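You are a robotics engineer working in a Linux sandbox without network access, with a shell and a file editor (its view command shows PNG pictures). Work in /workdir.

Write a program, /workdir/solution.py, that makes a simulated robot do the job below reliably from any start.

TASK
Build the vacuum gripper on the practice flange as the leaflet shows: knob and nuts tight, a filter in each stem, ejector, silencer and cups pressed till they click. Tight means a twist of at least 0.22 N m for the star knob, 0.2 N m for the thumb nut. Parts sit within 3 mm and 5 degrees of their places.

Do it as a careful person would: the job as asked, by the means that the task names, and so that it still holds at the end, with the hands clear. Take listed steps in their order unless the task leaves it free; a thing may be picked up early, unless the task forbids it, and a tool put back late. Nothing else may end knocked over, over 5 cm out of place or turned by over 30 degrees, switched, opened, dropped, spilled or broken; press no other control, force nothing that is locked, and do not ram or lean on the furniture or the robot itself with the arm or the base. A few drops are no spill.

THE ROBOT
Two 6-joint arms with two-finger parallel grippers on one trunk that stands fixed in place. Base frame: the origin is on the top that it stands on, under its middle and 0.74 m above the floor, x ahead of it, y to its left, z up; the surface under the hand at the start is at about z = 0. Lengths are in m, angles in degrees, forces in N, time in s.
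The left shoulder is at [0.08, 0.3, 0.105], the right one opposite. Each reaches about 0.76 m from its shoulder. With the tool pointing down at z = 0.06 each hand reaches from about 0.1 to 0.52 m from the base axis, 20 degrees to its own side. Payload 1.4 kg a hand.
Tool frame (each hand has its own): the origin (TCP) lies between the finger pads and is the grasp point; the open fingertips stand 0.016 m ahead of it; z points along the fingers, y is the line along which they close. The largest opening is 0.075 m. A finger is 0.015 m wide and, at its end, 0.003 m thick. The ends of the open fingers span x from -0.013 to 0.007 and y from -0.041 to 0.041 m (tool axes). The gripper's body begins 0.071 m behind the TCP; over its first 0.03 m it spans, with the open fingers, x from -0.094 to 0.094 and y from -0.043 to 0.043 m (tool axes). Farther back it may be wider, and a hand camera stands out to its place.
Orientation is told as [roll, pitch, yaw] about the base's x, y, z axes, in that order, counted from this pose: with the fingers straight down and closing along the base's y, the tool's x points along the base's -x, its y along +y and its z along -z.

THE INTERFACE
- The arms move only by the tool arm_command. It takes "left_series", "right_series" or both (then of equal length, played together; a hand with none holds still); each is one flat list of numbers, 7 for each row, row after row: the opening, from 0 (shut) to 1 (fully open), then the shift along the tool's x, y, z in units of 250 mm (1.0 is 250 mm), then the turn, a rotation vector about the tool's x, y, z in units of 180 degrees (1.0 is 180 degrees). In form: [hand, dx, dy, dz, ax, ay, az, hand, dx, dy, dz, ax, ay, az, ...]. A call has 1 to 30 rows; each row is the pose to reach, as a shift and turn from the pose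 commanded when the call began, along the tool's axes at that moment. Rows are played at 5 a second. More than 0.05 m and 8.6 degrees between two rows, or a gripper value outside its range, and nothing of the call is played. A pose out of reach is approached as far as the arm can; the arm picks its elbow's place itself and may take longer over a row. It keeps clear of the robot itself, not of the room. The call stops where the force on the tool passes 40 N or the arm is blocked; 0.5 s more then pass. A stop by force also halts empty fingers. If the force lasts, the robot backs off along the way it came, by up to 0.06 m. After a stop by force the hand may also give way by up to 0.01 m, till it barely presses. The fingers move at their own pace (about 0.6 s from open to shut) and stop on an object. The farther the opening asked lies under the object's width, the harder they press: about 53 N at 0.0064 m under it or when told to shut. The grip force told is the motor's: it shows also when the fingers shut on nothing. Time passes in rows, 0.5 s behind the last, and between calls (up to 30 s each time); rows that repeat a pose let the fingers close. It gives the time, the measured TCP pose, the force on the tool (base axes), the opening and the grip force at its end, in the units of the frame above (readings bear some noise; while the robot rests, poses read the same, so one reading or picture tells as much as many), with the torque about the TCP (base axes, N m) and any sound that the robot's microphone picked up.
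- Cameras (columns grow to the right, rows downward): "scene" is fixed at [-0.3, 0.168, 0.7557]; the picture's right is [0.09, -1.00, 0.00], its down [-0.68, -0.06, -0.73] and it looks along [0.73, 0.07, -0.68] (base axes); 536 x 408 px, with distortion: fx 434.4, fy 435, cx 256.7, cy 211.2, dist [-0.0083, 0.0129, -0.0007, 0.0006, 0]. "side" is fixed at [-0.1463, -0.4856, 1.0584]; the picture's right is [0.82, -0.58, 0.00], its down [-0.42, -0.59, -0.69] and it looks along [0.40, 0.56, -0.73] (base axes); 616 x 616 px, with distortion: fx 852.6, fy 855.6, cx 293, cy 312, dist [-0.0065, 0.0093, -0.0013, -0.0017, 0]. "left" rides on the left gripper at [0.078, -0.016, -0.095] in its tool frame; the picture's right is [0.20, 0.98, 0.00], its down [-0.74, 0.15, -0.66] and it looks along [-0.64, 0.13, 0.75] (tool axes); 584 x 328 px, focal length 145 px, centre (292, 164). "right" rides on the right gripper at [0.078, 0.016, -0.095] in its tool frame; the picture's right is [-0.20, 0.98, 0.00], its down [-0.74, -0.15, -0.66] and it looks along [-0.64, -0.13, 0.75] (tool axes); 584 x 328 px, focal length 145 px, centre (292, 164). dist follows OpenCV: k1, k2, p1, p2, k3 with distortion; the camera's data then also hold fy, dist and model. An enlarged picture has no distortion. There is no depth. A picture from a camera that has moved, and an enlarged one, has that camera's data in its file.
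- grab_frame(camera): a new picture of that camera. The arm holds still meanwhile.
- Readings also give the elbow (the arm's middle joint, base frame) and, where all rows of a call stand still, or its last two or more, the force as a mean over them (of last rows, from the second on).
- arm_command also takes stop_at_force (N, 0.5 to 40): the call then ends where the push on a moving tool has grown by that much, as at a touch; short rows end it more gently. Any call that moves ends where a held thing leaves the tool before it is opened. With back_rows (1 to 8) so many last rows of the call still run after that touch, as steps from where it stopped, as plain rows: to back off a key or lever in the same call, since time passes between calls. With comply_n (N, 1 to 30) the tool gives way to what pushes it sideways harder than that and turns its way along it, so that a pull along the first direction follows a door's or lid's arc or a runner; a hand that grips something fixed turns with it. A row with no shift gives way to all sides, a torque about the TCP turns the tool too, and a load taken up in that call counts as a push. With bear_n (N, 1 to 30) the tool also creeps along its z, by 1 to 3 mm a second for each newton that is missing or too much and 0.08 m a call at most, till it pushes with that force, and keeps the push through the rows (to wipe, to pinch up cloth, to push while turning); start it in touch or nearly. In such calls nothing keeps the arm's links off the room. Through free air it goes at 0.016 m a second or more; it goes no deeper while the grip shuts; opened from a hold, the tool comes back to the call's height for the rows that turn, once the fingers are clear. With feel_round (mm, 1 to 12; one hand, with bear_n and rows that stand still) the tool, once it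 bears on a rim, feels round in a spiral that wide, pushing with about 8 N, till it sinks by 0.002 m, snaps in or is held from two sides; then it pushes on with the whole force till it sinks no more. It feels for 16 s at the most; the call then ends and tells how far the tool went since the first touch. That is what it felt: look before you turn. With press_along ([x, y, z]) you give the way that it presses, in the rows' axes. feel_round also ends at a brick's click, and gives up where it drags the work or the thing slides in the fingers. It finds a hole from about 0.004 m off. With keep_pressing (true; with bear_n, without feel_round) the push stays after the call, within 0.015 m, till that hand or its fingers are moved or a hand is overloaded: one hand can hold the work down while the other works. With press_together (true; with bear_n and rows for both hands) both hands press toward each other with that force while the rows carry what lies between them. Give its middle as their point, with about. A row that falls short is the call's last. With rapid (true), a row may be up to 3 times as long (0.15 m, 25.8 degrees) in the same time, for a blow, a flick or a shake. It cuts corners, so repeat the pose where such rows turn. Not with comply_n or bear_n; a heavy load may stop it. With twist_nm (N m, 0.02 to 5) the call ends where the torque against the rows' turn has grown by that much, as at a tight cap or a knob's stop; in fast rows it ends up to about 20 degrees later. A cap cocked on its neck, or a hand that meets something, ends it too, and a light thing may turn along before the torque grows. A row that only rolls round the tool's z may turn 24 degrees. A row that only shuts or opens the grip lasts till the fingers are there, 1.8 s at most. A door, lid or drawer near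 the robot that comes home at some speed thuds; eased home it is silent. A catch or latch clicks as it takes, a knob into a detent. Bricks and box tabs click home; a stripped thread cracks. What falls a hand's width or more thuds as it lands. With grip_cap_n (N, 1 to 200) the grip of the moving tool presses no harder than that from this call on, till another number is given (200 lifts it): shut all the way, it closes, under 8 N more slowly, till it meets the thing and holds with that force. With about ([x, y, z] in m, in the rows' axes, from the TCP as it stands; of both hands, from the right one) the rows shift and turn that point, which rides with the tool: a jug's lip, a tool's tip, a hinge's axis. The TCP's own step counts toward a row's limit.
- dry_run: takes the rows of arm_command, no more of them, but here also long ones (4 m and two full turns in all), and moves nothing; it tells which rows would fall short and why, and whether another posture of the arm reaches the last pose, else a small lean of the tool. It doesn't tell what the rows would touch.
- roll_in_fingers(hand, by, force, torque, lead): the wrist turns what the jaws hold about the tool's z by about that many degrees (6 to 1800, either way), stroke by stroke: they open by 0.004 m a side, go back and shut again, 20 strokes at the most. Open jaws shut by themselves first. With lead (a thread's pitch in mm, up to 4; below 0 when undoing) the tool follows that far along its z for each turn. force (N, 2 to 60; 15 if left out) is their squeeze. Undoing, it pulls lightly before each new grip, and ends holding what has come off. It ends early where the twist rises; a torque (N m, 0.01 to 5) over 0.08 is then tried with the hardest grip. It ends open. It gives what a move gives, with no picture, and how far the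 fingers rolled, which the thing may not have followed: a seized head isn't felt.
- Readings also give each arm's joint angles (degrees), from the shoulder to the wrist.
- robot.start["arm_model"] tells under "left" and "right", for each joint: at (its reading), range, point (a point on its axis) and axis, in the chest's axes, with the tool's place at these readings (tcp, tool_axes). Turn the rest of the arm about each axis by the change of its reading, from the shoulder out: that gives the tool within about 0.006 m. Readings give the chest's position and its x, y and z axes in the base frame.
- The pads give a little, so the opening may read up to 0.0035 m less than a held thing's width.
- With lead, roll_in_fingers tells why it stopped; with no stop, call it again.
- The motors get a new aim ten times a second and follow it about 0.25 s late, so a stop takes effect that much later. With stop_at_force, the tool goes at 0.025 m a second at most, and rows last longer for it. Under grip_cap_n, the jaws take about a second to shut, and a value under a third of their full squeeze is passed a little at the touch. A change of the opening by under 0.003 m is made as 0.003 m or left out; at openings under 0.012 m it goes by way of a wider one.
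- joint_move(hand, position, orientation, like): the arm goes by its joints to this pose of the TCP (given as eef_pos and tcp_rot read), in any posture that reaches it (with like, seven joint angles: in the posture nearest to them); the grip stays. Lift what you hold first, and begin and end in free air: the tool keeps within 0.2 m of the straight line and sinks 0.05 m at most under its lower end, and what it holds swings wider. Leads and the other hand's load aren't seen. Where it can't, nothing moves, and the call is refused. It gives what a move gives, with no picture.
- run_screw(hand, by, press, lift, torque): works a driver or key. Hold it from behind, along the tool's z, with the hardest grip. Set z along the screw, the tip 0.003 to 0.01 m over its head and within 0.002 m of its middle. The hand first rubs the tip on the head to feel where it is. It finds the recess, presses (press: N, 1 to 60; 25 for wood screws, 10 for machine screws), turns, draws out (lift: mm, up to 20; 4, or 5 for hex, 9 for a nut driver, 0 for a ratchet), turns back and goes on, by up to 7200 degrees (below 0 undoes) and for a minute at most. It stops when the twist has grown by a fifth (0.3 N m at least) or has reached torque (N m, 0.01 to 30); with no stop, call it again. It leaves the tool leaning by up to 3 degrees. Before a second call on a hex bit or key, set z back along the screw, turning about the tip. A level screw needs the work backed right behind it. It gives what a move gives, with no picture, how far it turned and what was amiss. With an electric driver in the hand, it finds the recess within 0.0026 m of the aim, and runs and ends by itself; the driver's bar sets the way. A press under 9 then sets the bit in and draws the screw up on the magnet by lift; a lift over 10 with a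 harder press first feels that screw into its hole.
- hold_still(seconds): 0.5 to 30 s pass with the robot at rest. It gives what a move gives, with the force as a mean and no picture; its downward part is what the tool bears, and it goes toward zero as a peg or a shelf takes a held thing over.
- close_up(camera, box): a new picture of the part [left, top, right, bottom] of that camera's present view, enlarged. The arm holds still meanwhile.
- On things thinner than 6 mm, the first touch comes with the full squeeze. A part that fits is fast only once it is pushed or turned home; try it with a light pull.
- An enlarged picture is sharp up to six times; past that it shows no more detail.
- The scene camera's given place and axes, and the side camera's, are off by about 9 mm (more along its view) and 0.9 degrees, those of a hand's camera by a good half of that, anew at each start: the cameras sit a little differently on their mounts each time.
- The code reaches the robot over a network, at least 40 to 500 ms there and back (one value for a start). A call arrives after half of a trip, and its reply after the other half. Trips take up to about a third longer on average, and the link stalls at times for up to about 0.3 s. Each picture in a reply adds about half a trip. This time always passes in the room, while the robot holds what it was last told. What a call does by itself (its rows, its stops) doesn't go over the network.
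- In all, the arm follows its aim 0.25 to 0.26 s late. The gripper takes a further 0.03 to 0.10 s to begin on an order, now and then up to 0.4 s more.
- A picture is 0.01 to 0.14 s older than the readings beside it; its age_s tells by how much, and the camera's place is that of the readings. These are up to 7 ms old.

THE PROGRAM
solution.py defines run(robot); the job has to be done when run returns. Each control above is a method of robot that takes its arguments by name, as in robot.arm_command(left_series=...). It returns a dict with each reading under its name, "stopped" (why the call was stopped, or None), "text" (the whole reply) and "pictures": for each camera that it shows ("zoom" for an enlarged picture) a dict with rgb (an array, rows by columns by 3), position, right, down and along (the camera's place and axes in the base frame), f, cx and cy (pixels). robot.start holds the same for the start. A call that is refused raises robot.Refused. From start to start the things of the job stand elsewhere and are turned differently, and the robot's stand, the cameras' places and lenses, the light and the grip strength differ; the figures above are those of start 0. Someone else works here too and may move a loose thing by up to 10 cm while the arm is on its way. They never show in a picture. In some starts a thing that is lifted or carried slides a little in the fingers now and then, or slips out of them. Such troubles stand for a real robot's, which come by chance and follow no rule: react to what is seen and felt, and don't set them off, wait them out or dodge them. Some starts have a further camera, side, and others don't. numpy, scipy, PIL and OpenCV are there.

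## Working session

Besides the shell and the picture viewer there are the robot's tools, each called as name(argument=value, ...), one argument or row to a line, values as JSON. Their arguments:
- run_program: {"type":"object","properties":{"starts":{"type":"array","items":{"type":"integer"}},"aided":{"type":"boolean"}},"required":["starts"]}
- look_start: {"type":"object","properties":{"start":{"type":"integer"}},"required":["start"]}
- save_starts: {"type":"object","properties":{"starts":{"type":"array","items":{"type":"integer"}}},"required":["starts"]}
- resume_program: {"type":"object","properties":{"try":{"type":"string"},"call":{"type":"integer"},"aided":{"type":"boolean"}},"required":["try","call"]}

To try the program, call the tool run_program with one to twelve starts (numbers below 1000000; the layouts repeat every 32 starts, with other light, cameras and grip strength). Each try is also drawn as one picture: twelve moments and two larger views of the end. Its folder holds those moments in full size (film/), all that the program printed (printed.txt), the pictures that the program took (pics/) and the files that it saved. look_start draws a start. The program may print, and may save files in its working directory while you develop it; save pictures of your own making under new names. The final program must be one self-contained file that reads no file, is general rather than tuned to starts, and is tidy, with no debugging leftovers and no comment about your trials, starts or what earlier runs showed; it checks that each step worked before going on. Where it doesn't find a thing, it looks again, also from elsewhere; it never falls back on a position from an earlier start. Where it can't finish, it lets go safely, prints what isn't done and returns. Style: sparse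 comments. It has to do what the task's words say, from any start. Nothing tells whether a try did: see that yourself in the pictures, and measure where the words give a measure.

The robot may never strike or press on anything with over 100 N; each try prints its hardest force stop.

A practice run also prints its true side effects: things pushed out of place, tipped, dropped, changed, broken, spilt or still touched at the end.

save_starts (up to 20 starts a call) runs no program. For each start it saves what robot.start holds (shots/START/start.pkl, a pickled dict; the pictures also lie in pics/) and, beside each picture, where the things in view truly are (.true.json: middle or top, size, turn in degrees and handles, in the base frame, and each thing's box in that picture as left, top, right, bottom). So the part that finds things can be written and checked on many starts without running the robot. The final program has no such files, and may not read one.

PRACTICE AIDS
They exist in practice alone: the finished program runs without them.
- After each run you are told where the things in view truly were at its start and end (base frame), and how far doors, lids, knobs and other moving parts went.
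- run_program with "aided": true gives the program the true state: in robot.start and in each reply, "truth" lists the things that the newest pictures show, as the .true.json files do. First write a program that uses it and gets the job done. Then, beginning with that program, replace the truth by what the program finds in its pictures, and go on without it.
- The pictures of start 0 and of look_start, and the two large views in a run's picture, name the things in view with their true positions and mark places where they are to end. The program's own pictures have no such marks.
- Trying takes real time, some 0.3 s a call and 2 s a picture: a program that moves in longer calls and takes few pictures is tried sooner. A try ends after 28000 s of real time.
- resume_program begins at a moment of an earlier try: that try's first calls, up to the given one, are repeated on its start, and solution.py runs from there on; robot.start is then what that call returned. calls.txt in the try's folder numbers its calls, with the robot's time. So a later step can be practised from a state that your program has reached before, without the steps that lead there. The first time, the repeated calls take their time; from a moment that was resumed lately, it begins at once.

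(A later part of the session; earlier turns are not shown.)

run_program(
  starts=[96,97,98,99,100,101,102,103,104,105,106,107],
)

```text
start 96: the program ran to its end; ended at 1853 s after 959 calls; force stops 0; side effects: none; picture: runs/052_start96/film.png
truly, at the start (base frame, m): gripper frame middle [0.612, 0.511, 0.02], turned -167.0 degrees; cup stem middle [0.458, 0.109, 0.029], turned -120.0 degrees; filter middle [0.414, 0.134, 0.016], turned -120.0 degrees; cup stem middle [0.434, 0.067, 0.029], turned -120.0 degrees; filter middle [0.39, 0.092, 0.016], turned -120.0 degrees; cup stem middle [0.41, 0.026, 0.029], turned -120.0 degrees; filter middle [0.367, 0.05, 0.016], turned -120.0 degrees; cup stem middle [0.386, -0.016, 0.029], turned -120.0 degrees; filter middle [0.343, 0.009, 0.016], turned -120.0 degrees; keeper plate middle [0.754, 0.437, 0.016], turned -47.0 degrees; keeper plate middle [0.803, 0.384, 0.016], turned -47.0 degrees; star knob middle [0.214, 0.264, 0.008], turned -124.0 degrees; suction cup middle [0.334, 0.231, 0.018], turned -146.0 degrees; suction cup middle [0.301, 0.128, 0.018], turned -155.0 degrees; suction cup middle [0.226, 0.064, 0.018], turned -155.0 degrees; suction cup middle [0.169, -0.046, 0.018], turned -143.0 degrees
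truly, at the end (base frame, m): gripper frame middle [0.451, 0.26, 0.062], turned -135.0 degrees; cup stem middle [0.548, 0.285, 0.073], turned -95.0 degrees; filter middle [0.355, 0.234, 0.098], turned 162.0 degrees; cup stem middle [0.478, 0.356, 0.073], turned -80.0 degrees; filter middle [0.548, 0.286, 0.098], turned -87.0 degrees; cup stem middle [0.425, 0.163, 0.073], turned -101.0 degrees; filter middle [0.425, 0.163, 0.098], turned -101.0 degrees; cup stem middle [0.355, 0.234, 0.073], turned -88.0 degrees; filter middle [0.478, 0.356, 0.098], turned -65.0 degrees; keeper plate middle [0.389, 0.199, 0.066], turned -135.0 degrees; keeper plate middle [0.513, 0.321, 0.066], turned -135.0 degrees; star knob middle [0.451, 0.26, 0.066], turned -98.0 degrees; suction cup middle [0.548, 0.285, 0.107], turned -136.0 degrees; suction cup middle [0.425, 0.164, 0.107], turned -139.0 degrees; suction cup middle [0.355, 0.234, 0.107], turned -113.0 degrees; suction cup middle [0.478, 0.356, 0.107], turned -64.0 degrees
The gripper is built.
calls 959 real 2092 cpu 89

start 97: the program ran to its end; ended at 1604 s after 910 calls; force stops 0; side effects: none; picture: runs/052_start97/film.png
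truly, at the start (base frame, m): gripper frame middle [0.493, 0.444, 0.02], turned -111.0 degrees; cup stem middle [0.477, 0.132, 0.029], turned -118.0 degrees; filter middle [0.432, 0.156, 0.016], turned -118.0 degrees; cup stem middle [0.454, 0.09, 0.029], turned -118.0 degrees; filter middle [0.41, 0.113, 0.016], turned -118.0 degrees; cup stem middle [0.432, 0.047, 0.029], turned -118.0 degrees; filter middle [0.388, 0.071, 0.016], turned -118.0 degrees; cup stem middle [0.41, 0.005, 0.029], turned -118.0 degrees; filter middle [0.365, 0.028, 0.016], turned -118.0 degrees; keeper plate middle [0.67, 0.361, 0.016], turned -24.0 degrees; keeper plate middle [0.736, 0.332, 0.016], turned -24.0 degrees; star knob middle [0.253, 0.221, 0.008], turned -105.0 degrees; suction cup middle [0.342, 0.259, 0.018], turned -165.0 degrees; suction cup middle [0.305, 0.128, 0.018], turned -143.0 degrees; suction cup middle [0.173, 0.166, 0.018], turned -140.0 degrees; suction cup middle [0.249, -0.038, 0.018], turned -175.0 degrees
truly, at the end (base frame, m): gripper frame middle [0.451, 0.26, 0.062], turned -135.0 degrees; cup stem middle [0.425, 0.163, 0.073], turned -117.0 degrees; filter middle [0.478, 0.357, 0.098], turned -90.0 degrees; cup stem middle [0.548, 0.286, 0.073], turned -92.0 degrees; filter middle [0.355, 0.234, 0.098], turned -147.0 degrees; cup stem middle [0.354, 0.234, 0.073], turned -95.0 degrees; filter middle [0.548, 0.286, 0.098], turned -84.0 degrees; cup stem middle [0.478, 0.357, 0.073], turned -69.0 degrees; keeper plate middle [0.389, 0.198, 0.066], turned -135.0 degrees; keeper plate middle [0.513, 0.321, 0.066], turned -135.0 degrees; star knob middle [0.451, 0.26, 0.066], turned -59.0 degrees; suction cup middle [0.478, 0.357, 0.107], turned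 -151.0 degrees; suction cup middle [0.425, 0.163, 0.107], turned -127.0 degrees; suction cup middle [0.354, 0.234, 0.107], turned -57.0 degrees; suction cup middle [0.548, 0.286, 0.107], turned -115.0 degrees; thumb nut middle [0.513, 0.321, 0.078], turned -137.0 degrees
The gripper is built.
calls 910 real 1911 cpu 89

start 98: the program ran to its end; ended at 1479 s after 883 calls; force stops 0; side effects: none; picture: runs/052_start98/film.png
truly, at the start (base frame, m): gripper frame middle [0.532, 0.465, 0.02], turned -137.0 degrees; cup stem middle [0.464, 0.112, 0.029], turned -140.0 degrees; filter middle [0.432, 0.15, 0.016], turned -140.0 degrees; cup stem middle [0.428, 0.081, 0.029], turned -140.0 degrees; filter middle [0.396, 0.119, 0.016], turned -140.0 degrees; cup stem middle [0.391, 0.05, 0.029], turned -140.0 degrees; filter middle [0.359, 0.088, 0.016], turned -140.0 degrees; cup stem middle [0.355, 0.019, 0.029], turned -140.0 degrees; filter middle [0.323, 0.057, 0.016], turned -140.0 degrees; keeper plate middle [0.686, 0.374, 0.016], turned -43.0 degrees; keeper plate middle [0.738, 0.324, 0.016], turned -43.0 degrees; star knob middle [0.313, 0.329, 0.008], turned -118.0 degrees; suction cup middle [0.281, 0.256, 0.018], turned -129.0 degrees; suction cup middle [0.331, 0.173, 0.018], turned -109.0 degrees; suction cup middle [0.195, 0.058, 0.018], turned -120.0 degrees; suction cup middle [0.104, -0.01, 0.018], turned -144.0 degrees
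truly, at the end (base frame, m): gripper frame middle [0.451, 0.26, 0.062], turned -135.0 degrees; cup stem middle [0.478, 0.356, 0.073], turned -106.0 degrees; filter middle [0.549, 0.286, 0.098], turned -121.0 degrees; cup stem middle [0.549, 0.286, 0.073], turned -111.0 degrees; filter middle [0.355, 0.233, 0.098], turned -139.0 degrees; cup stem middle [0.425, 0.163, 0.073], turned -124.0 degrees; filter middle [0.425, 0.163, 0.098], turned -125.0 degrees; cup stem middle [0.355, 0.234, 0.073], turned -108.0 degrees; filter middle [0.479, 0.357, 0.098], turned -90.0 degrees; keeper plate middle [0.514, 0.321, 0.066], turned -135.0 degrees; keeper plate middle [0.39, 0.198, 0.066], turned -135.0 degrees; star knob middle [0.451, 0.26, 0.066], turned -84.0 degrees; suction cup middle [0.478, 0.356, 0.107], turned -126.0 degrees; suction cup middle [0.425, 0.163, 0.107], turned -180.0 degrees; suction cup middle [0.549, 0.286, 0.107], turned -60.0 degrees; suction cup middle [0.355, 0.234, 0.107], turned 16.0 degrees
The gripper is built.
calls 883 real 1827 cpu 86

start 99: the program ran to its end; ended at 1259 s after 776 calls; force stops 0; side effects: none; picture: runs/052_start99/film.png
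truly, at the start (base frame, m): gripper frame middle [0.253, 0.376, 0.02], turned -99.0 degrees; cup stem middle [0.399, -0.014, 0.029], turned -95.0 degrees; filter middle [0.349, -0.01, 0.016], turned -95.0 degrees; cup stem middle [0.395, -0.062, 0.029], turned -95.0 degrees; filter middle [0.345, -0.058, 0.016], turned -95.0 degrees; cup stem middle [0.391, -0.11, 0.029], turned -95.0 degrees; filter middle [0.341, -0.105, 0.016], turned -95.0 degrees; cup stem middle [0.387, -0.157, 0.029], turned -95.0 degrees; filter middle [0.337, -0.153, 0.016], turned -95.0 degrees; keeper plate middle [0.381, 0.499, 0.016], turned -5.0 degrees; keeper plate middle [0.453, 0.492, 0.016], turned -5.0 degrees; star knob middle [0.172, 0.107, 0.008], turned -68.0 degrees; suction cup middle [0.202, -0.012, 0.018], turned -90.0 degrees; suction cup middle [0.261, -0.099, 0.018], turned -90.0 degrees; suction cup middle [0.191, -0.161, 0.018], turned -71.0 degrees; suction cup middle [0.173, -0.231, 0.018], turned -100.0 degrees
truly, at the end (base frame, m): gripper frame middle [0.285, 0.153, 0.062], turned -90.0 degrees; cup stem middle [0.335, 0.066, 0.073], turned -92.0 degrees; filter middle [0.335, 0.24, 0.098], turned -75.0 degrees; cup stem middle [0.235, 0.065, 0.073], turned -101.0 degrees; filter middle [0.335, 0.066, 0.098], turned -83.0 degrees; cup stem middle [0.335, 0.24, 0.073], turned -57.0 degrees; filter middle [0.235, 0.065, 0.098], turned -92.0 degrees; cup stem middle [0.235, 0.24, 0.073], turned -31.0 degrees; filter middle [0.235, 0.24, 0.098], turned -44.0 degrees; keeper plate middle [0.285, 0.066, 0.066], turned -90.0 degrees; keeper plate middle [0.284, 0.239, 0.066], turned -90.0 degrees; star knob middle [0.285, 0.152, 0.066], turned -12.0 degrees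; suction cup middle [0.335, 0.066, 0.107], turned -63.0 degrees; suction cup middle [0.235, 0.065, 0.107], turned -79.0 degrees; suction cup middle [0.335, 0.24, 0.107], turned -8.0 degrees; suction cup middle [0.235, 0.24, 0.107], turned 1.0 degrees
The gripper is built.
calls 776 real 1672 cpu 68

start 100: the program ran to its end; ended at 1449 s after 857 calls; force stops 0; side effects: none; picture: runs/052_start100/film.png
truly, at the start (base frame, m): gripper frame middle [0.545, 0.533, 0.02], turned -131.0 degrees; cup stem middle [0.421, 0.054, 0.029], turned -135.0 degrees; filter middle [0.385, 0.089, 0.016], turned -135.0 degrees; cup stem middle [0.387, 0.02, 0.029], turned -135.0 degrees; filter middle [0.351, 0.055, 0.016], turned -135.0 degrees; cup stem middle [0.353, -0.014, 0.029], turned -135.0 degrees; filter middle [0.317, 0.021, 0.016], turned -135.0 degrees; cup stem middle [0.319, -0.048, 0.029], turned -135.0 degrees; filter middle [0.283, -0.013, 0.016], turned -135.0 degrees; keeper plate middle [0.636, 0.369, 0.016], turned -43.0 degrees; keeper plate middle [0.688, 0.32, 0.016], turned -43.0 degrees; star knob middle [0.221, 0.241, 0.008], turned -146.0 degrees; suction cup middle [0.366, 0.269, 0.018], turned -140.0 degrees; suction cup middle [0.301, 0.136, 0.018], turned -164.0 degrees; suction cup middle [0.16, 0.124, 0.018], turned -163.0 degrees; suction cup middle [0.129, 0.0, 0.018], turned -119.0 degrees
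truly, at the end (base frame, m): gripper frame middle [0.451, 0.26, 0.062], turned -135.0 degrees; cup stem middle [0.549, 0.286, 0.073], turned -103.0 degrees; filter middle [0.549, 0.286, 0.098], turned -105.0 degrees; cup stem middle [0.425, 0.163, 0.073], turned -115.0 degrees; filter middle [0.355, 0.233, 0.098], turned -108.0 degrees; cup stem middle [0.478, 0.357, 0.073], turned -80.0 degrees; filter middle [0.478, 0.357, 0.098], turned -80.0 degrees; cup stem middle [0.355, 0.234, 0.073], turned -94.0 degrees; filter middle [0.425, 0.162, 0.098], turned -101.0 degrees; keeper plate middle [0.391, 0.198, 0.066], turned -135.0 degrees; keeper plate middle [0.514, 0.321, 0.066], turned -135.0 degrees; star knob middle [0.451, 0.26, 0.066], turned -142.0 degrees; suction cup middle [0.478, 0.357, 0.107], turned -127.0 degrees; suction cup middle [0.549, 0.286, 0.107], turned -133.0 degrees; suction cup middle [0.355, 0.234, 0.107], turned -87.0 degrees; suction cup middle [0.425, 0.163, 0.107], turned -63.0 degrees
The gripper is built.
calls 857 real 1851 cpu 80

start 101: the program ran to its end; ended at 1102 s after 568 calls; force stops 0; side effects: none; picture: runs/052_start101/film.png
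truly, at the start (base frame, m): gripper frame middle [0.236, 0.434, 0.02], turned -84.0 degrees; cup stem middle [0.459, -0.042, 0.029], turned -91.0 degrees; filter middle [0.409, -0.041, 0.016], turned -91.0 degrees; cup stem middle [0.458, -0.09, 0.029], turned -91.0 degrees; filter middle [0.408, -0.088, 0.016], turned -91.0 degrees; cup stem middle [0.457, -0.138, 0.029], turned -91.0 degrees; filter middle [0.407, -0.136, 0.016], turned -91.0 degrees; cup stem middle [0.455, -0.186, 0.029], turned -91.0 degrees; filter middle [0.405, -0.184, 0.016], turned -91.0 degrees; keeper plate middle [0.363, 0.485, 0.016], turned -6.0 degrees; keeper plate middle [0.435, 0.478, 0.016], turned -6.0 degrees; star knob middle [0.193, 0.05, 0.008], turned -60.0 degrees; suction cup middle [0.17, -0.024, 0.018], turned -64.0 degrees; suction cup middle [0.21, -0.096, 0.018], turned -94.0 degrees; suction cup middle [0.196, -0.177, 0.018], turned -75.0 degrees; suction cup middle [0.29, -0.259, 0.018], turned -59.0 degrees
truly, at the end (base frame, m): gripper frame middle [0.285, 0.153, 0.062], turned -90.0 degrees; cup stem middle [0.335, 0.066, 0.073], turned -91.0 degrees; filter middle [0.409, -0.04, 0.016], turned -91.0 degrees; cup stem middle [0.235, 0.065, 0.073], turned -100.0 degrees; filter middle [0.408, -0.088, 0.016], turned -91.0 degrees; cup stem middle [0.335, 0.239, 0.073], turned -57.0 degrees; filter middle [0.407, -0.136, 0.016], turned -91.0 degrees; cup stem middle [0.235, 0.239, 0.073], turned -106.0 degrees; filter middle [0.405, -0.184, 0.016], turned -91.0 degrees; keeper plate middle [0.285, 0.066, 0.066], turned -90.0 degrees; keeper plate middle [0.285, 0.239, 0.066], turned -90.0 degrees; star knob middle [0.285, 0.152, 0.066], turned -57.0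 degrees; suction cup middle [0.17, -0.024, 0.018], turned -64.0 degrees; suction cup middle [0.21, -0.096, 0.018], turned -94.0 degrees; suction cup middle [0.196, -0.177, 0.018], turned -75.0 degrees; suction cup middle [0.29, -0.259, 0.018], turned -59.0 degrees
ejector: no ejector can be brought to its place
ejector: no ejector can be brought to its place
ejector: no ejector can be brought to its place
ejector: no ejector can be brought to its place
ejector: no ejector can be brought to its place
ejector: no ejector can be brought to its place
ejector: no ejector can be brought to its place
ejector: no ejector can be brought to its place
Giving up: the ejector could not be fitted. Not fitted: ejector, filter, filter, filter, filter, cup, cup, cup, cup.
calls 568 real 1363 cpu 49

start 102: the program ran to its end; ended at 1357 s after 817 calls; force stops 0; side effects: none; picture: runs/052_start102/film.png
truly, at the start (base frame, m): gripper frame middle [0.2, 0.018, 0.02], turned -79.0 degrees; cup stem middle [0.455, -0.388, 0.029], turned -89.0 degrees; filter middle [0.405, -0.389, 0.016], turned -89.0 degrees; cup stem middle [0.456, -0.436, 0.029], turned -89.0 degrees; filter middle [0.406, -0.437, 0.016], turned -89.0 degrees; cup stem middle [0.457, -0.484, 0.029], turned -89.0 degrees; filter middle [0.407, -0.485, 0.016], turned -89.0 degrees; cup stem middle [0.459, -0.532, 0.029], turned -89.0 degrees; filter middle [0.409, -0.533, 0.016], turned -89.0 degrees; keeper plate middle [0.365, 0.067, 0.016], turned -18.0 degrees; keeper plate middle [0.433, 0.045, 0.016], turned -18.0 degrees; star knob middle [0.17, -0.324, 0.008], turned -127.0 degrees; suction cup middle [0.294, -0.428, 0.018], turned -82.0 degrees; suction cup middle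 [0.194, -0.431, 0.018], turned -69.0 degrees; suction cup middle [0.329, -0.545, 0.018], turned -66.0 degrees; suction cup middle [0.381, -0.665, 0.018], turned -129.0 degrees
truly, at the end (base frame, m): gripper frame middle [0.285, -0.248, 0.062], turned -90.0 degrees; cup stem middle [0.235, -0.335, 0.073], turned -103.0 degrees; filter middle [0.236, -0.335, 0.098], turned -116.0 degrees; cup stem middle [0.335, -0.335, 0.073], turned -77.0 degrees; filter middle [0.235, -0.16, 0.098], turned -28.0 degrees; cup stem middle [0.336, -0.161, 0.073], turned -37.0 degrees; filter middle [0.335, -0.335, 0.098], turned -68.0 degrees; cup stem middle [0.236, -0.161, 0.073], turned -20.0 degrees; filter middle [0.336, -0.161, 0.098], turned -28.0 degrees; keeper plate middle [0.286, -0.16, 0.066], turned -90.0 degrees; keeper plate middle [0.285, -0.335, 0.066], turned -90.0 degrees; star knob middle [0.285, -0.248, 0.066], turned 39.0 degrees; suction cup middle [0.236, -0.161, 0.107], turned -28.0 degrees; suction cup middle [0.236, -0.335, 0.107], turned -19.0 degrees; suction cup middle [0.336, -0.161, 0.107], turned 4.0 degrees; suction cup middle [0.335, -0.335, 0.107], turned -86.0 degrees
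The gripper is built.
calls 817 real 1693 cpu 73

start 103: the program ran to its end; ended at 1890 s after 1112 calls; force stops 0; side effects: none; picture: runs/052_start103/film.png
truly, at the start (base frame, m): gripper frame middle [0.544, 0.436, 0.02], turned -140.0 degrees; cup stem middle [0.485, 0.101, 0.029], turned -140.0 degrees; filter middle [0.453, 0.14, 0.016], turned -140.0 degrees; cup stem middle [0.448, 0.071, 0.029], turned -140.0 degrees; filter middle [0.416, 0.109, 0.016], turned -140.0 degrees; cup stem middle [0.411, 0.04, 0.029], turned -140.0 degrees; filter middle [0.379, 0.079, 0.016], turned -140.0 degrees; cup stem middle [0.374, 0.01, 0.029], turned -140.0 degrees; filter middle [0.342, 0.048, 0.016], turned -140.0 degrees; keeper plate middle [0.746, 0.369, 0.016], turned -26.0 degrees; keeper plate middle [0.81, 0.338, 0.016], turned -26.0 degrees; star knob middle [0.307, 0.229, 0.008], turned -128.0 degrees; suction cup middle [0.332, 0.288, 0.018], turned -132.0 degrees; suction cup middle [0.288, 0.111, 0.018], turned -155.0 degrees; suction cup middle [0.162, 0.105, 0.018], turned -173.0 degrees; suction cup middle [0.151, -0.053, 0.018], turned -168.0 degrees
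truly, at the end (base frame, m): gripper frame middle [0.451, 0.26, 0.062], turned -135.0 degrees; cup stem middle [0.548, 0.286, 0.073], turned -117.0 degrees; filter middle [0.426, 0.163, 0.098], turned -142.0 degrees; cup stem middle [0.355, 0.234, 0.073], turned -119.0 degrees; filter middle [0.355, 0.234, 0.098], turned -35.0 degrees; cup stem middle [0.425, 0.163, 0.073], turned -125.0 degrees; filter middle [0.548, 0.286, 0.098], turned -106.0 degrees; cup stem middle [0.477, 0.356, 0.073], turned -90.0 degrees; filter middle [0.478, 0.356, 0.098], turned -91.0 degrees; keeper plate middle [0.39, 0.199, 0.066], turned -135.0 degrees; keeper plate middle [0.513, 0.321, 0.066], turned -135.0 degrees; star knob middle [0.451, 0.26, 0.066], turned -77.0 degrees; suction cup middle [0.355, 0.234, 0.107], turned -83.0 degrees; suction cup middle [0.477, 0.356, 0.107], turned -107.0 degrees; suction cup middle [0.426, 0.163, 0.107], turned -135.0 degrees; suction cup middle [0.548, 0.286, 0.107], turned -96.0 degrees
frame: the arm stopped (stopped in row 9 (left hand): the held thing left the tool; the commanded pose is now the measured one)
stem: the arm stopped (stopped in row 3 (left hand): the held thing left the tool; the commanded pose is now the measured one)
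nut: the arm stopped (stopped in row 4 (left hand): the held thing left the tool; the commanded pose is now the measured one)
nut: the arm stopped (stopped in row 4 (left hand): the held thing left the tool; the commanded pose is now the measured one)
nut: the nut left the fingers
cup: the arm stopped (stopped in row 6 (left hand): the held thing left the tool; the commanded pose is now the measured one)
The gripper is built.
calls 1112 real 2346 cpu 340

start 104: the program ran to its end; ended at 1742 s after 909 calls; force stops 0; side effects: none; picture: runs/052_start104/film.png
truly, at the start (base frame, m): gripper frame middle [0.526, 0.474, 0.02], turned -167.0 degrees; cup stem middle [0.44, 0.07, 0.029], turned -126.0 degrees; filter middle [0.399, 0.099, 0.016], turned -126.0 degrees; cup stem middle [0.412, 0.031, 0.029], turned -126.0 degrees; filter middle [0.371, 0.06, 0.016], turned -126.0 degrees; cup stem middle [0.384, -0.008, 0.029], turned -126.0 degrees; filter middle [0.343, 0.021, 0.016], turned -126.0 degrees; cup stem middle [0.356, -0.047, 0.029], turned -126.0 degrees; filter middle [0.315, -0.018, 0.016], turned -126.0 degrees; keeper plate middle [0.698, 0.418, 0.016], turned -41.0 degrees; keeper plate middle [0.752, 0.37, 0.016], turned -41.0 degrees; star knob middle [0.331, 0.239, 0.008], turned -132.0 degrees; suction cup middle [0.498, 0.151, 0.018], turned -140.0 degrees; suction cup middle [0.312, 0.165, 0.018], turned -125.0 degrees; suction cup middle [0.192, 0.142, 0.018], turned -170.0 degrees; suction cup middle [0.215, 0.06, 0.018], turned -105.0 degrees
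truly, at the end (base frame, m): gripper frame middle [0.451, 0.259, 0.062], turned -135.0 degrees; cup stem middle [0.478, 0.356, 0.073], turned -87.0 degrees; filter middle [0.354, 0.234, 0.098], turned -122.0 degrees; cup stem middle [0.548, 0.285, 0.073], turned -90.0 degrees; filter middle [0.424, 0.162, 0.098], turned -108.0 degrees; cup stem middle [0.354, 0.234, 0.073], turned -94.0 degrees; filter middle [0.548, 0.285, 0.098], turned -83.0 degrees; cup stem middle [0.424, 0.163, 0.073], turned -96.0 degrees; filter middle [0.479, 0.356, 0.098], turned -67.0 degrees; keeper plate middle [0.389, 0.198, 0.066], turned -135.0 degrees; keeper plate middle [0.513, 0.32, 0.066], turned -135.0 degrees; star knob middle [0.451, 0.26, 0.066], turned -60.0 degrees; suction cup middle [0.548, 0.285, 0.107], turned -122.0 degrees; suction cup middle [0.424, 0.163, 0.107], turned -100.0 degrees; suction cup middle [0.354, 0.234, 0.107], turned -161.0 degrees; suction cup middle [0.478, 0.356, 0.107], turned -38.0 degrees
The gripper is built.
calls 909 real 2015 cpu 86

start 105: the program ran to its end; ended at 1559 s after 893 calls; force stops 0; side effects: none; picture: runs/052_start105/film.png
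truly, at the start (base frame, m): gripper frame middle [0.558, 0.412, 0.02], turned -131.0 degrees; cup stem middle [0.476, 0.043, 0.029], turned -143.0 degrees; filter middle [0.446, 0.083, 0.016], turned -143.0 degrees; cup stem middle [0.438, 0.014, 0.029], turned -143.0 degrees; filter middle [0.408, 0.054, 0.016], turned -143.0 degrees; cup stem middle [0.399, -0.015, 0.029], turned -143.0 degrees; filter middle [0.369, 0.025, 0.016], turned -143.0 degrees; cup stem middle [0.361, -0.043, 0.029], turned -143.0 degrees; filter middle [0.331, -0.004, 0.016], turned -143.0 degrees; keeper plate middle [0.76, 0.388, 0.016], turned -55.0 degrees; keeper plate middle [0.802, 0.329, 0.016], turned -55.0 degrees; star knob middle [0.35, 0.221, 0.008], turned -117.0 degrees; suction cup middle [0.254, 0.238, 0.018], turned -152.0 degrees; suction cup middle [0.291, 0.177, 0.018], turned -152.0 degrees; suction cup middle [0.258, 0.056, 0.018], turned -114.0 degrees; suction cup middle [0.148, 0.059, 0.018], turned -148.0 degrees
truly, at the end (base frame, m): gripper frame middle [0.451, 0.26, 0.062], turned -136.0 degrees; cup stem middle [0.549, 0.285, 0.073], turned -114.0 degrees; filter middle [0.425, 0.163, 0.098], turned -135.0 degrees; cup stem middle [0.354, 0.235, 0.073], turned -119.0 degrees; filter middle [0.549, 0.285, 0.098], turned -109.0 degrees; cup stem middle [0.479, 0.356, 0.073], turned -94.0 degrees; filter middle [0.355, 0.234, 0.098], turned -114.0 degrees; cup stem middle [0.424, 0.163, 0.073], turned -115.0 degrees; filter middle [0.478, 0.356, 0.098], turned -87.0 degrees; keeper plate middle [0.514, 0.32, 0.066], turned -136.0 degrees; keeper plate middle [0.39, 0.199, 0.066], turned -135.0 degrees; star knob middle [0.451, 0.26, 0.066], turned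 -45.0 degrees; suction cup middle [0.354, 0.235, 0.107], turned -161.0 degrees; suction cup middle [0.424, 0.163, 0.107], turned -144.0 degrees; suction cup middle [0.549, 0.285, 0.107], turned -64.0 degrees; suction cup middle [0.478, 0.356, 0.107], turned -69.0 degrees
The gripper is built.
calls 893 real 1909 cpu 80

start 106: the program ran to its end; ended at 1569 s after 859 calls; force stops 0; side effects: none; picture: runs/052_start106/film.png
truly, at the start (base frame, m): gripper frame middle [0.512, 0.46, 0.02], turned -151.0 degrees; cup stem middle [0.471, 0.062, 0.029], turned -146.0 degrees; filter middle [0.443, 0.103, 0.016], turned -146.0 degrees; cup stem middle [0.431, 0.035, 0.029], turned -146.0 degrees; filter middle [0.403, 0.076, 0.016], turned -146.0 degrees; cup stem middle [0.391, 0.008, 0.029], turned -146.0 degrees; filter middle [0.363, 0.049, 0.016], turned -146.0 degrees; cup stem middle [0.352, -0.02, 0.029], turned -146.0 degrees; filter middle [0.324, 0.022, 0.016], turned -146.0 degrees; keeper plate middle [0.668, 0.343, 0.016], turned -45.0 degrees; keeper plate middle [0.719, 0.292, 0.016], turned -45.0 degrees; star knob middle [0.323, 0.26, 0.008], turned -163.0 degrees; suction cup middle [0.328, 0.138, 0.018], turned -138.0 degrees; suction cup middle [0.265, 0.097, 0.018], turned -127.0 degrees; suction cup middle [0.215, 0.189, 0.018], turned -128.0 degrees; suction cup middle [0.16, 0.019, 0.018], turned -126.0 degrees
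truly, at the end (base frame, m): gripper frame middle [0.451, 0.26, 0.062], turned -135.0 degrees; cup stem middle [0.478, 0.356, 0.073], turned -108.0 degrees; filter middle [0.355, 0.233, 0.098], turned -116.0 degrees; cup stem middle [0.354, 0.233, 0.073], turned -123.0 degrees; filter middle [0.478, 0.357, 0.098], turned -105.0 degrees; cup stem middle [0.425, 0.163, 0.073], turned -124.0 degrees; filter middle [0.549, 0.286, 0.098], turned -108.0 degrees; cup stem middle [0.549, 0.286, 0.073], turned -100.0 degrees; filter middle [0.425, 0.163, 0.098], turned -120.0 degrees; keeper plate middle [0.514, 0.321, 0.066], turned -135.0 degrees; keeper plate middle [0.39, 0.198, 0.066], turned -135.0 degrees; star knob middle [0.451, 0.26, 0.066], turned -86.0 degrees; suction cup middle [0.425, 0.163, 0.107], turned -126.0 degrees; suction cup middle [0.478, 0.356, 0.107], turned -73.0 degrees; suction cup middle [0.354, 0.233, 0.107], turned -148.0 degrees; suction cup middle [0.549, 0.286, 0.107], turned -58.0 degrees
The gripper is built.
calls 859 real 1900 cpu 84

start 107: the program ran to its end; ended at 1417 s after 827 calls; force stops 0; side effects: none; picture: runs/052_start107/film.png
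truly, at the start (base frame, m): gripper frame middle [0.488, 0.497, 0.02], turned -122.0 degrees; cup stem middle [0.445, 0.007, 0.029], turned -138.0 degrees; filter middle [0.411, 0.044, 0.016], turned -138.0 degrees; cup stem middle [0.409, -0.025, 0.029], turned -138.0 degrees; filter middle [0.376, 0.012, 0.016], turned -138.0 degrees; cup stem middle [0.373, -0.057, 0.029], turned -138.0 degrees; filter middle [0.34, -0.02, 0.016], turned -138.0 degrees; cup stem middle [0.337, -0.089, 0.029], turned -138.0 degrees; filter middle [0.304, -0.052, 0.016], turned -138.0 degrees; keeper plate middle [0.612, 0.382, 0.016], turned -59.0 degrees; keeper plate middle [0.649, 0.32, 0.016], turned -59.0 degrees; star knob middle [0.359, 0.234, 0.008], turned -162.0 degrees; suction cup middle [0.338, 0.126, 0.018], turned -167.0 degrees; suction cup middle [0.256, 0.178, 0.018], turned -109.0 degrees; suction cup middle [0.225, 0.086, 0.018], turned -148.0 degrees; suction cup middle [0.149, -0.013, 0.018], turned -121.0 degrees
truly, at the end (base frame, m): gripper frame middle [0.451, 0.26, 0.062], turned -135.0 degrees; cup stem middle [0.355, 0.234, 0.073], turned -115.0 degrees; filter middle [0.549, 0.286, 0.098], turned -104.0 degrees; cup stem middle [0.549, 0.286, 0.073], turned -97.0 degrees; filter middle [0.425, 0.163, 0.098], turned -117.0 degrees; cup stem middle [0.425, 0.163, 0.073], turned -110.0 degrees; filter middle [0.478, 0.357, 0.098], turned -81.0 degrees; cup stem middle [0.478, 0.357, 0.073], turned -75.0 degrees; filter middle [0.355, 0.234, 0.098], turned -95.0 degrees; keeper plate middle [0.514, 0.321, 0.066], turned -135.0 degrees; keeper plate middle [0.39, 0.198, 0.066], turned -135.0 degrees; star knob middle [0.451, 0.26, 0.066],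 turned -116.0 degrees; suction cup middle [0.355, 0.234, 0.107], turned -132.0 degrees; suction cup middle [0.478, 0.357, 0.107], turned -68.0 degrees; suction cup middle [0.548, 0.286, 0.107], turned -98.0 degrees; suction cup middle [0.425, 0.163, 0.107], turned -66.0 degrees
The gripper is built.
calls 827 real 1734 cpu 66
```

```bash
cd /workdir && cp solution.py old/solution_052.py && grep -v "candidate\|route\|   look\|stroke\|guess\|patch" runs/052_start101/notes.txt | cut -c1-200 | tail -40
```

```text
[422 824]   at [-0.4  0.5  5.6] [  0.2   0.3 -28.8] [ 0.7 -0.7  6.8]
[433 849]    loosened nut 0.77 -> 0.76
[457 912]    loosened nut 0.77 -> 0.77
[488 993] STOP None stopped in row 3 (left hand): the torque grew by the amount asked; the commanded pose is now the measured one
[498 1005] tight [0.33 0.15 0.17 0.15 0.21 0.21 0.47 0.37 0.33 0.57]
[502 1008] inspect nut 0.89 [-0.1 -0.  -0. ] [  0.4  -0.7 -28.9]
[502 1008] ===== silencer 10 real 1282 cpu 42
[504 1013]    loosened tray 0.40 -> 0.56
[507 1018]    loosened tray 0.74 -> 0.70
[508 1020] take silencer [-0.69 -0.18  2.54] [ 0.8 -0.6  1.1]
[509 1021] took silencer 0.0166 [13.1 -0.  25.1] [ 150.8  -35.8 -136.3]
[512 1024] lifted [11.7  0.3 25.4] [ 150.5  -35.9 -136.2] [ 0.6 -0.2  0.1]
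[517 1034]    loosened silencer 0.65 -> 0.65
[520 1040]    loosened silencer 0.67 -> 0.65
[520 1040]   at [ 0.2 -0.5 14.9] [ 0.   0.2 46.2] [0.3 0.8 0.7]
[521 1043]   at [0.  1.8 1. ] [ 0.3 -0.6 46.4] [ 0.2 -0.3  0.9]
[522 1044]   at [0.5 1.7 0.6] [ 0.3 -0.7 46.4] [-2.9  1.4  5.6]
[525 1049] regrip [-2.1 -0.1 29. ] [-180.   10. -176.]
[527 1052]    loosened silencer 0.47 -> 0.47
[529 1054]    loosened silencer 0.44 -> 0.43
[530 1057] take silencer [-0.74  0.78  0.94] [-0.3 -0.4  0.1]
[531 1058] took silencer 0.0166 [ 4.2  0.  27.4] [ 179.3  -10.2 -175.9]
[533 1061] press 19 [-0.1 -0.1 15.8] 0.0166 []
[534 1062] press 21.5 [ 0.6 -0.6 20.7] 0.0166 []
[535 1063] HEARD snap None
[535 1063] press 24 [-0.6 -0.8 21.3] 0.0166 ['snap']
[539 1068]    loosened silencer 0.40 -> 0.47
[541 1070]    loosened silencer 0.44 -> 0.59
[542 1070]    loosened silencer 0.48 -> 0.47
[543 1070]    loosened silencer 0.39 -> 0.42
[543 1070] inspect silencer 0.59 [ 1.1  0.2 -0.4] [-1.4 -1.7 46.2]
[543 1070] ===== ejector 11 real 1348 cpu 47
[543 1070] TROUBLE no ejector can be brought to its place
[546 1077] TROUBLE no ejector can be brought to its place
[549 1080] TROUBLE no ejector can be brought to its place
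[552 1083] TROUBLE no ejector can be brought to its place
[555 1086] TROUBLE no ejector can be brought to its place
[558 1090] TROUBLE no ejector can be brought to its place
[561 1093] TROUBLE no ejector can be brought to its place
[564 1096] TROUBLE no ejector can be brought to its place
```

View /workdir/runs/052_start101/film.png

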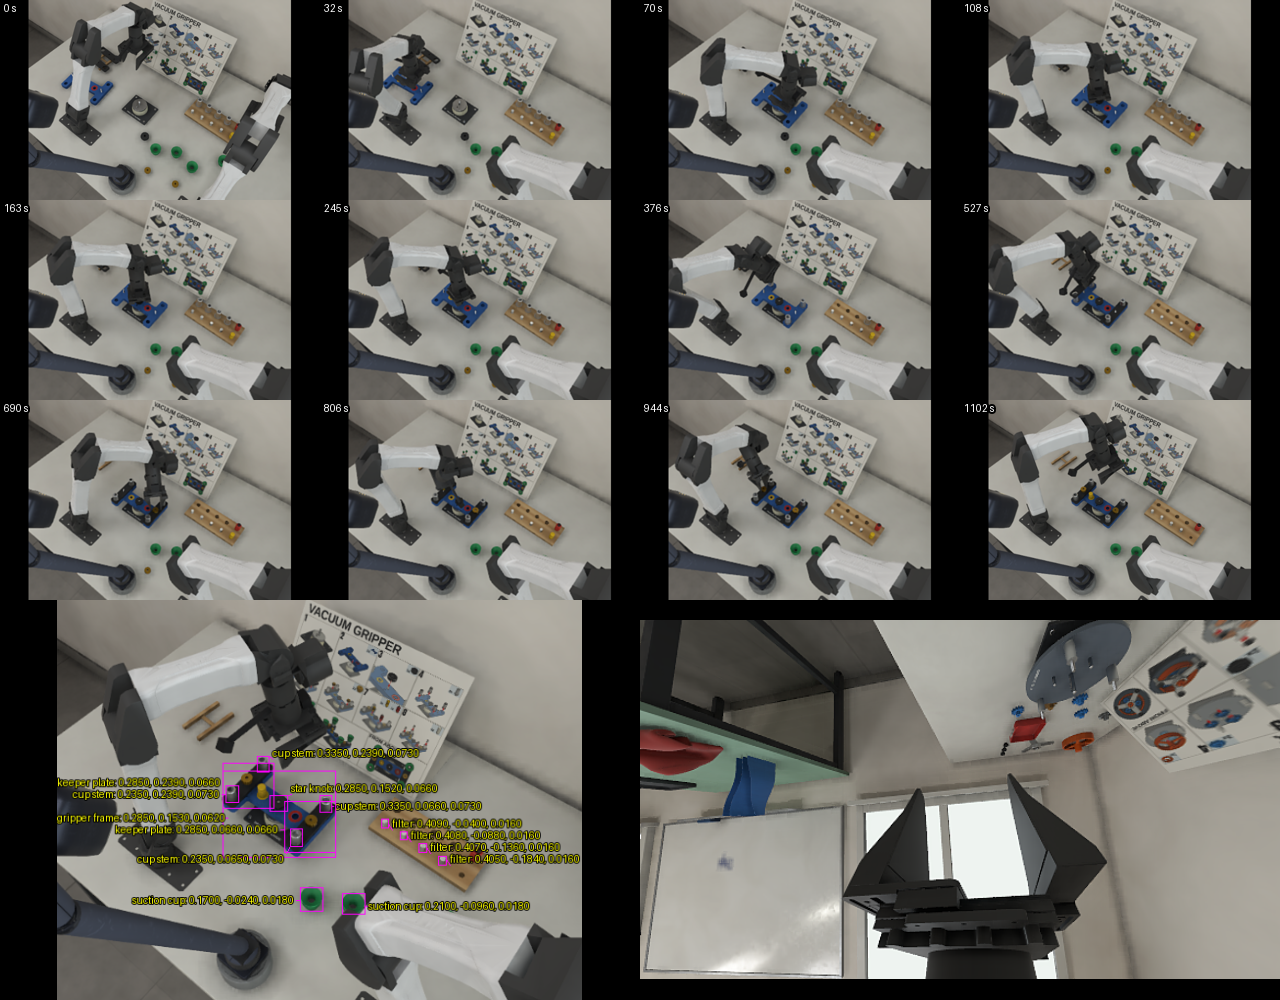

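```bash
cd /workdir && cat src/plan.py
```

```text
# ---------------------------------------------------------------- planning

# Per kind, in mm: the fingertips' height over the part's origin, its width in the grip, the opening to come at it with,
# and the heights over its seat at which it meets what takes it and at which it comes to rest.
Part = collections.namedtuple('Part', 'floor width opening entry rest')
PARTS = {kind: Part(*np.array(sizes) * MM) for kind, sizes in {
    'frame': (5, 48, 68, 30, 0), 'knob': (6, 34, 48, 14, 7), 'stem': (19, 21, 36, 10, 0), 'keeper': (1.5, 33, 50, 36, 0),
    'nut': (7, 25, 37, 12, 5), 'silencer': (15, 17, 33, 10, 0), 'ejector': (15, 21, 36, 10, 0), 'filter': (18, 10.5, 26, 12, 0),
    'cup': (13, 38, 58, 20, 0)}.items()}
THREADS = {'knob': (1.25 * MM, 0.55), 'nut': (1.0 * MM, 0.45)}  # pitch, and the twist to read (N m), friction included
SNAPS = ('silencer', 'ejector', 'cup')
HEADINGS = {'frame': (0.0, math.pi), 'keeper': (math.pi / 2, -math.pi / 2)}
TILTS = np.radians([16, 10, 22, 28, 3, 33, 37, 41, 45, -6, -14, -22, -29])
SLEWS = np.radians(np.arange(-105, 106, 15))
HOVER, APPROACH = 0.045, 0.028
TURNING_TILTS = np.radians([*range(-48, -30, 2), *range(-30, 36, 6), *range(36, 51, 2)])
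HOOK = np.array([0.002, 0, 0.012])
HOOK_SLEWS, HOOK_ROLLS = np.radians([0, -5, 5, -9, 9, -13, 13, -22, 22]), np.radians([-60, 60, -40, 40, -78, 78, -92, 92])
TIP_CORNERS = np.array([(-7, 0, 13), (6, 0, 13)]) * MM

# The tool's pose in the part's frame, the part's turn in its seat, and how far the hand can turn it on from there.
Grip = collections.namedtuple('Grip', 'cost hold turn stroke tilt', defaults=(0, 0, 0))
NO_GRIP = Grip(math.inf, None)
Drag = collections.namedtuple('Drag', 'tips end angles play')


class Seat(Node):
    """A place for a part, on a thing or on the table."""

    def __init__(self, kind, local, parent=None, entry=0.0, final=False):
        super().__init__(local, parent)
        self.kind, self.entry, self.final = kind, entry, final
        self.part, self.grip, self.done, self.failed = None, NO_GRIP, False, []


def stance(kind, heading, tilt):
    R = tool_axes(heading, tilt)
    p = -0.012 * R[:, 2]
    p[2] = PARTS[kind].floor + 0.013 * math.cos(tilt) + 0.007 * abs(math.sin(tilt))
    return pose(p, R)


def best_heading(room, kind, T, tilt, rises, limit, headings):
    """The cost and heading of the handiest stance at a part's pose."""
    bearing, best = room.arm.bearing(T[:3, 3]) - yaw_of(T), (math.inf, 0.0)
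    for cost, heading in sorted((0.12 * abs(wrap(h - bearing)), h) for h in headings or bearing + SLEWS):
        if cost >= best[0]:
            break
        strain = room.strain(T @ stance(kind, heading, tilt), PARTS[kind].opening, rises, min(limit, best[0] - cost))
        if strain < limit:
            best = min(best, (cost + strain, heading))
    return best


def best_stroke(room, kind, T, tilt, rises, limit):
    """The cost, first heading and length of the longest clockwise stroke at a seat."""
    bearing, step = room.arm.bearing(T[:3, 3]) - yaw_of(T), math.radians(10)
    first, best = None, (math.inf, 0.0, 0.0)
    for heading in bearing + step * np.arange(10, -11, -1):
        if room.strain(T @ stance(kind, heading, tilt), PARTS[kind].opening, rises if first is None else rises[:1], limit) >= limit:
            first = None
        elif first is None:
            first = heading
        elif first - heading > 4.5 * step:
            best = min(best, (1.5 / (first - heading), first, first - heading))
    return best


def taking_cost(arm, kind, T, bodies, limit, tilts=TILTS):
    room = Room(arm, bodies + [Body(kind, T)])
    return min(best_heading(room, kind, T, tilt, (0, HOVER), limit, HEADINGS.get(kind))[0] + abs(tilt) for tilt in tilts)


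def pressing_hold(arm, part, bodies):
    """The handiest hold from which a seated part can be pressed home, or None."""
    room, found = Room(arm, bodies), []
    bearing = arm.bearing(part.p) - yaw_of(part.T)
    for tilt, slew in itertools.product(TILTS, SLEWS):
        hold = stance(part.kind, bearing + slew, tilt)
        if arm.can_press(part.T @ hold, part.p):
            strain = room.strain(part.T @ hold, PARTS[part.kind].opening, (0, HOVER / 2, HOVER), 0.95)
            if strain < 0.95:
                found.append((strain + abs(tilt - 0.2) + 0.12 * abs(slew), len(found), hold))
    return min(found)[2] if found else None


def liftable(arm, part, bodies):
    lift = np.vstack([apply(raised(part.T, rise), part.shape.points) for rise in (0.02, 0.035, 0.05, 0.07)])
    room = Room(arm, bodies)
    return room.clearance(lift, room.things).min() > (-0.002 if toppled(part.T) else 0.003)


def plan(arm, source, seat, before, after, limit):
    """The best grip to take a part from a pose, among the bodies before, to a seat, among the bodies after."""
    kind, best = seat.kind, NO_GRIP
    part, goal = Body(kind, source), Body(kind, seat.T)
    if toppled(source) or not liftable(arm, part, before):
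        return best
    here, there = Room(arm, before + [part]), Room(arm, after + [goal])
    rises = (0, seat.entry, seat.entry + APPROACH)
    for tilt in TILTS:
        for headings in [[h] for h in HEADINGS[kind]] if kind == 'frame' else [HEADINGS.get(kind)]:
            cost = 0.5 * abs(tilt - TILTS[0]) + 0.3 * seat.failed.count(tilt) + 0.2 * (seat.final and kind in SNAPS and tilt > 0.5)
            if cost < best.cost:
                taking, heading = best_heading(here, kind, source, tilt, (0, HOVER / 2, HOVER), limit, headings)
                cost += taking
            if cost >= best.cost:
                continue
            if seat.final and kind in THREADS:
                giving, last, stroke = best_stroke(there, kind, seat.T, tilt, rises, limit)
            else:
                giving, last, stroke = *best_heading(there, kind, seat.T, tilt, rises, limit, headings), 0
            if cost + giving < best.cost:
                best = Grip(cost + giving, stance(kind, heading, tilt), last - heading, stroke, tilt)
    return best


def free_spots(arm, part, bodies):
    """Poses on the bench with room around them for a part, the handiest first."""
    flange, room, shape = arm.cell.all('flange')[0], Room(arm, bodies), part.shape
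    rim = shape.points[::1 + len(shape.points) // 40] * [1, 1, 0]
    turns, spots = np.radians([0, 25, -25] if part.kind in OBLONG else [0]), []
    for x, y, turn in itertools.product(np.arange(-0.39, 0.4, 0.03), np.arange(-0.3, 0.13, 0.03), turns):
        p = apply(flange.T, [x, y, 0]) * [1, 1, 0] - shape.bottom * UP
        if 0.22 < arm.away(p) < 0.44:
            T = pose(p, rz(min((arm.bearing(p) + turn - h for h in HEADINGS.get(part.kind, [0])), key=lambda a: abs(wrap(a - yaw_of(part.T))))))
            room_left = room.clearance(np.vstack([apply(T, rim + z * UP) for z in (0.01, 0.045)])).min()
            if room_left > 0.02 and apply(inv(flange.T) @ T, rim)[:, 1].min() > -0.33:
                spots.append((0.5 * np.linalg.norm(p - part.p) + 0.1 * abs(turn) - 5 * min(room_left, 0.06), len(spots), T))
    return [T for *_, T in sorted(spots)]


def pinch(part, waist, heading, tilt):
    """The tool's pose with the pads on a waist of a round part in any pose, and their tips clear of what it rests on."""
    R = tool_axes(heading, tilt)
    T = pose(apply(part.T, waist * MM * UP) - 0.007 * R[:, 2], R)
    return raised(T, max(0, part.floor() + 0.002 - apply(T, TIP_CORNERS)[:, 2].min()))


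def pinches(arm, part, bodies, lean, limit):
    """The handiest holds on a round part from which the hand can put it down at a lean, each with the hand's tilt then."""
    kind, axis, room, found = part.kind, part.T[:3, 2], Room(arm, bodies + [part]), []
    slack = math.radians(RESTS[kind].slack if lean == 0 else 12)
    headings = arm.bearing(part.middle()) + SLEWS if axis[2] < -0.99 else math.atan2(axis[1], axis[0]) + np.array([0, math.pi])
    for waist in RESTS[kind].waists:
        for heading, tilt in itertools.product(headings, TURNING_TILTS):
            T, ends = pinch(part, waist, heading, tilt), []
            hold = inv(part.T) @ T
            for last in TURNING_TILTS:
                R = tool_axes(0, last) @ hold[:3, :3].T
                miss = abs(lean_of(R) - math.radians(lean)) / slack
                low = 1 - lowest(placed(resting(kind, R, part.T[:3, 3], 0) @ hold, room.sole)) / 0.018 if miss < 1 else math.inf
                ends += [(0.4 * miss + max(0, low) + 0.3 * abs(last), last)] * bool(low < limit)
            strain = room.strain(T, PARTS[kind].opening, (0, HOVER / 2, HOVER), limit) if ends else math.inf
            found += [(strain + 0.2 * abs(tilt) + cost, len(found), last, hold) for cost, last in sorted(ends)[:1] if strain < limit]
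        if found:
            return [(last, hold) for *_, last, hold in sorted(found)[:4]]
    return []


def landings(arm, kind, holds, bodies, spots, limit):
    """Seats, with their grips, in which a pinched part can be put down; spot by spot, the handiest first."""
    room = Room(arm, bodies)
    for spot, slew in itertools.product(spots, sorted(SLEWS, key=abs)):
        for last, hold in holds:
            seat = Seat(kind, resting(kind, tool_axes(arm.bearing(spot) + slew, last) @ hold[:3, :3].T, spot, 0))
            seat.grip = Grip(room.strain(seat.T @ hold, PARTS[kind].opening, (0, APPROACH), limit), hold)
            if seat.grip.cost < limit:
                yield seat
                break


def plan_turn(arm, part, bodies, spots):
    """The next step that brings a toppled part upright: a quarter turn, or else a move to where that can be made."""
    lying = RESTS[part.kind].leans[1]
    now, then = (180, lying) if lean_of(part.T) > 2.4 else (lying, 0)
    for lean, limit in itertools.product((then, now), (0.7, 0.9)) if liftable(arm, part, bodies) else ():
        seats = landings(arm, part.kind, pinches(arm, part, bodies, lean, limit), bodies, spots, limit)
        for seat in itertools.islice(seats, 0, 150, 7 if lean == 180 else 1):
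            R = rz(math.atan2(seat.T[1, 2], seat.T[0, 2])) @ ry(math.radians(lean))
            laid = Body(part.kind, resting(part.kind, R, Body(part.kind, seat.T).middle(), 0))
            if lean == then or pinches(arm, laid, bodies, then, 0.7):
                return seat
    return None


def hook_pose(arm, tip, slew, tilt, roll):
    R = tool_axes(arm.bearing(tip) + slew, tilt) @ rz(roll)
    return pose(tip - R @ HOOK, R)


def hook_point(arm, keeper):
    """Where shut fingertips catch a keeper: in its nearer hole."""
    hole = min((apply(keeper.T, [0, s * STEM_AT[1] * MM, 0]) for s in (-1, 1)), key=arm.away)
    return hole + 0.001 * rz(arm.bearing(hole))[:, 0] + 0.003 * UP


def drag_path(arm, keeper, veer, bend):
    """Places of the fingertips, which sink to the table, veer aside for some steps and then head for the arm's foot,
    and poses of the keeper, which trails them."""
    tips, poses = [hook_point(arm, keeper)], [pose(keeper.p * [1, 1, 0])]
    for step in range(16):
        tip = (tips[-1] - 0.02 * rz(arm.bearing(tips[-1]) + veer * (step < bend))[:, 0]) * [1, 1, 0]
        x, y, _ = trail = unit(poses[-1][:3, 3] - tip)
        poses.append(pose(tip + 0.06 * trail, rz(math.atan2(x, -y))))
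        tips.append(tip + max(0.0005, tips[-1][2] - 0.007) * UP)
    return tips, poses


def eased(arm, start, tip, slew, tilt, roll):
    """The hand straightens up as it comes nearer."""
    return hook_pose(arm, tip, slew, math.asin(max(0.4, math.sin(tilt) - 2.6 * (arm.away(start) - arm.away(tip)))), roll)


def hook_angles(room, start, liked):
    """Slews, tilts and rolls at which the hand can hook a point, the handiest and those with the liked roll first."""
    found = []
    for slew, roll in itertools.product(HOOK_SLEWS, HOOK_ROLLS):
        best = (math.inf, 0.0)
        for tilt in itertools.takewhile(lambda tilt: tilt < best[1] + 0.1 or best[0] == math.inf, np.radians(np.arange(28, 73, 1.2))):
            strain = room.strain(hook_pose(room.arm, start, slew, tilt, roll), 0, (0, 0.024), 1)
            if strain < 1:
                best = min(best, (2 * strain + tilt, tilt))
        if best[0] < math.inf:
            found.append((best[0] + 0.5 * abs(slew) + 0.3 * abs(abs(roll) - 1.05) - 0.4 * (roll == liked), slew, best[1], roll))
    return [angles for _, *angles in sorted(found)]


def plan_drag(arm, keeper, bodies, play, roll=None):
    """The path and the hand's angles by which a far keeper can be drawn to where the hand can take it,
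    even if it comes to lie turned by the play (degrees) and that many millimetres short."""
    start, room = hook_point(arm, keeper), Room(arm, bodies)
    outward, ways = unit((start - keeper.p) * [1, 1, 0]), []
    for veer, bend in [(0, 0)] + list(itertools.product(np.radians([-12, 12, -24, 24, -36, 36, -48, 48, -60]), (4, 9))):
        tips, poses = drag_path(arm, keeper, veer, bend)
        if (tips[1] - start) @ outward < 0.002:
            continue
        swept = np.array([apply(T, [[0, y, 0.005] for y in (-0.055, 0, 0.06)]) for T in poses])
        margins = np.minimum.accumulate(room.clearance(swept[3:].reshape(-1, 3)).reshape(-1, 3).min(1))
        ways += [(0.3 * abs(veer) + 0.03 * n - 10 * min(margins[n - 3], 0.05), tips[:n + 1], poses[n])
                 for n in range(4, len(tips), 2) if margins[n - 3] > 0.027 and arm.away(poses[n][:3, 3]) < 0.61]
    choices = hook_angles(room, start, roll)
    for limit, (_, tips, end) in itertools.product((0.6, 0.9), sorted(ways, key=lambda way: way[0]) if choices else []):
        short = play * MM * rz(arm.bearing(end[:3, 3]))[:, 0]
        ends = [end] + [nudged(end, np.r_[short, 0, 0, math.radians(s * play)]) for s in (-1, 1)]
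        if all(taking_cost(arm, 'keeper', T, bodies, 0.6 if T is end else 0.8, np.radians([16, 28, 35, 41, 45])) < math.inf for T in ends):
            for angles in choices:
                if all(room.strain(eased(arm, start, tip, *angles), 0) < limit for tip in tips[:1:-2]):
                    return Drag(tips, end, angles, play)
    return None
```

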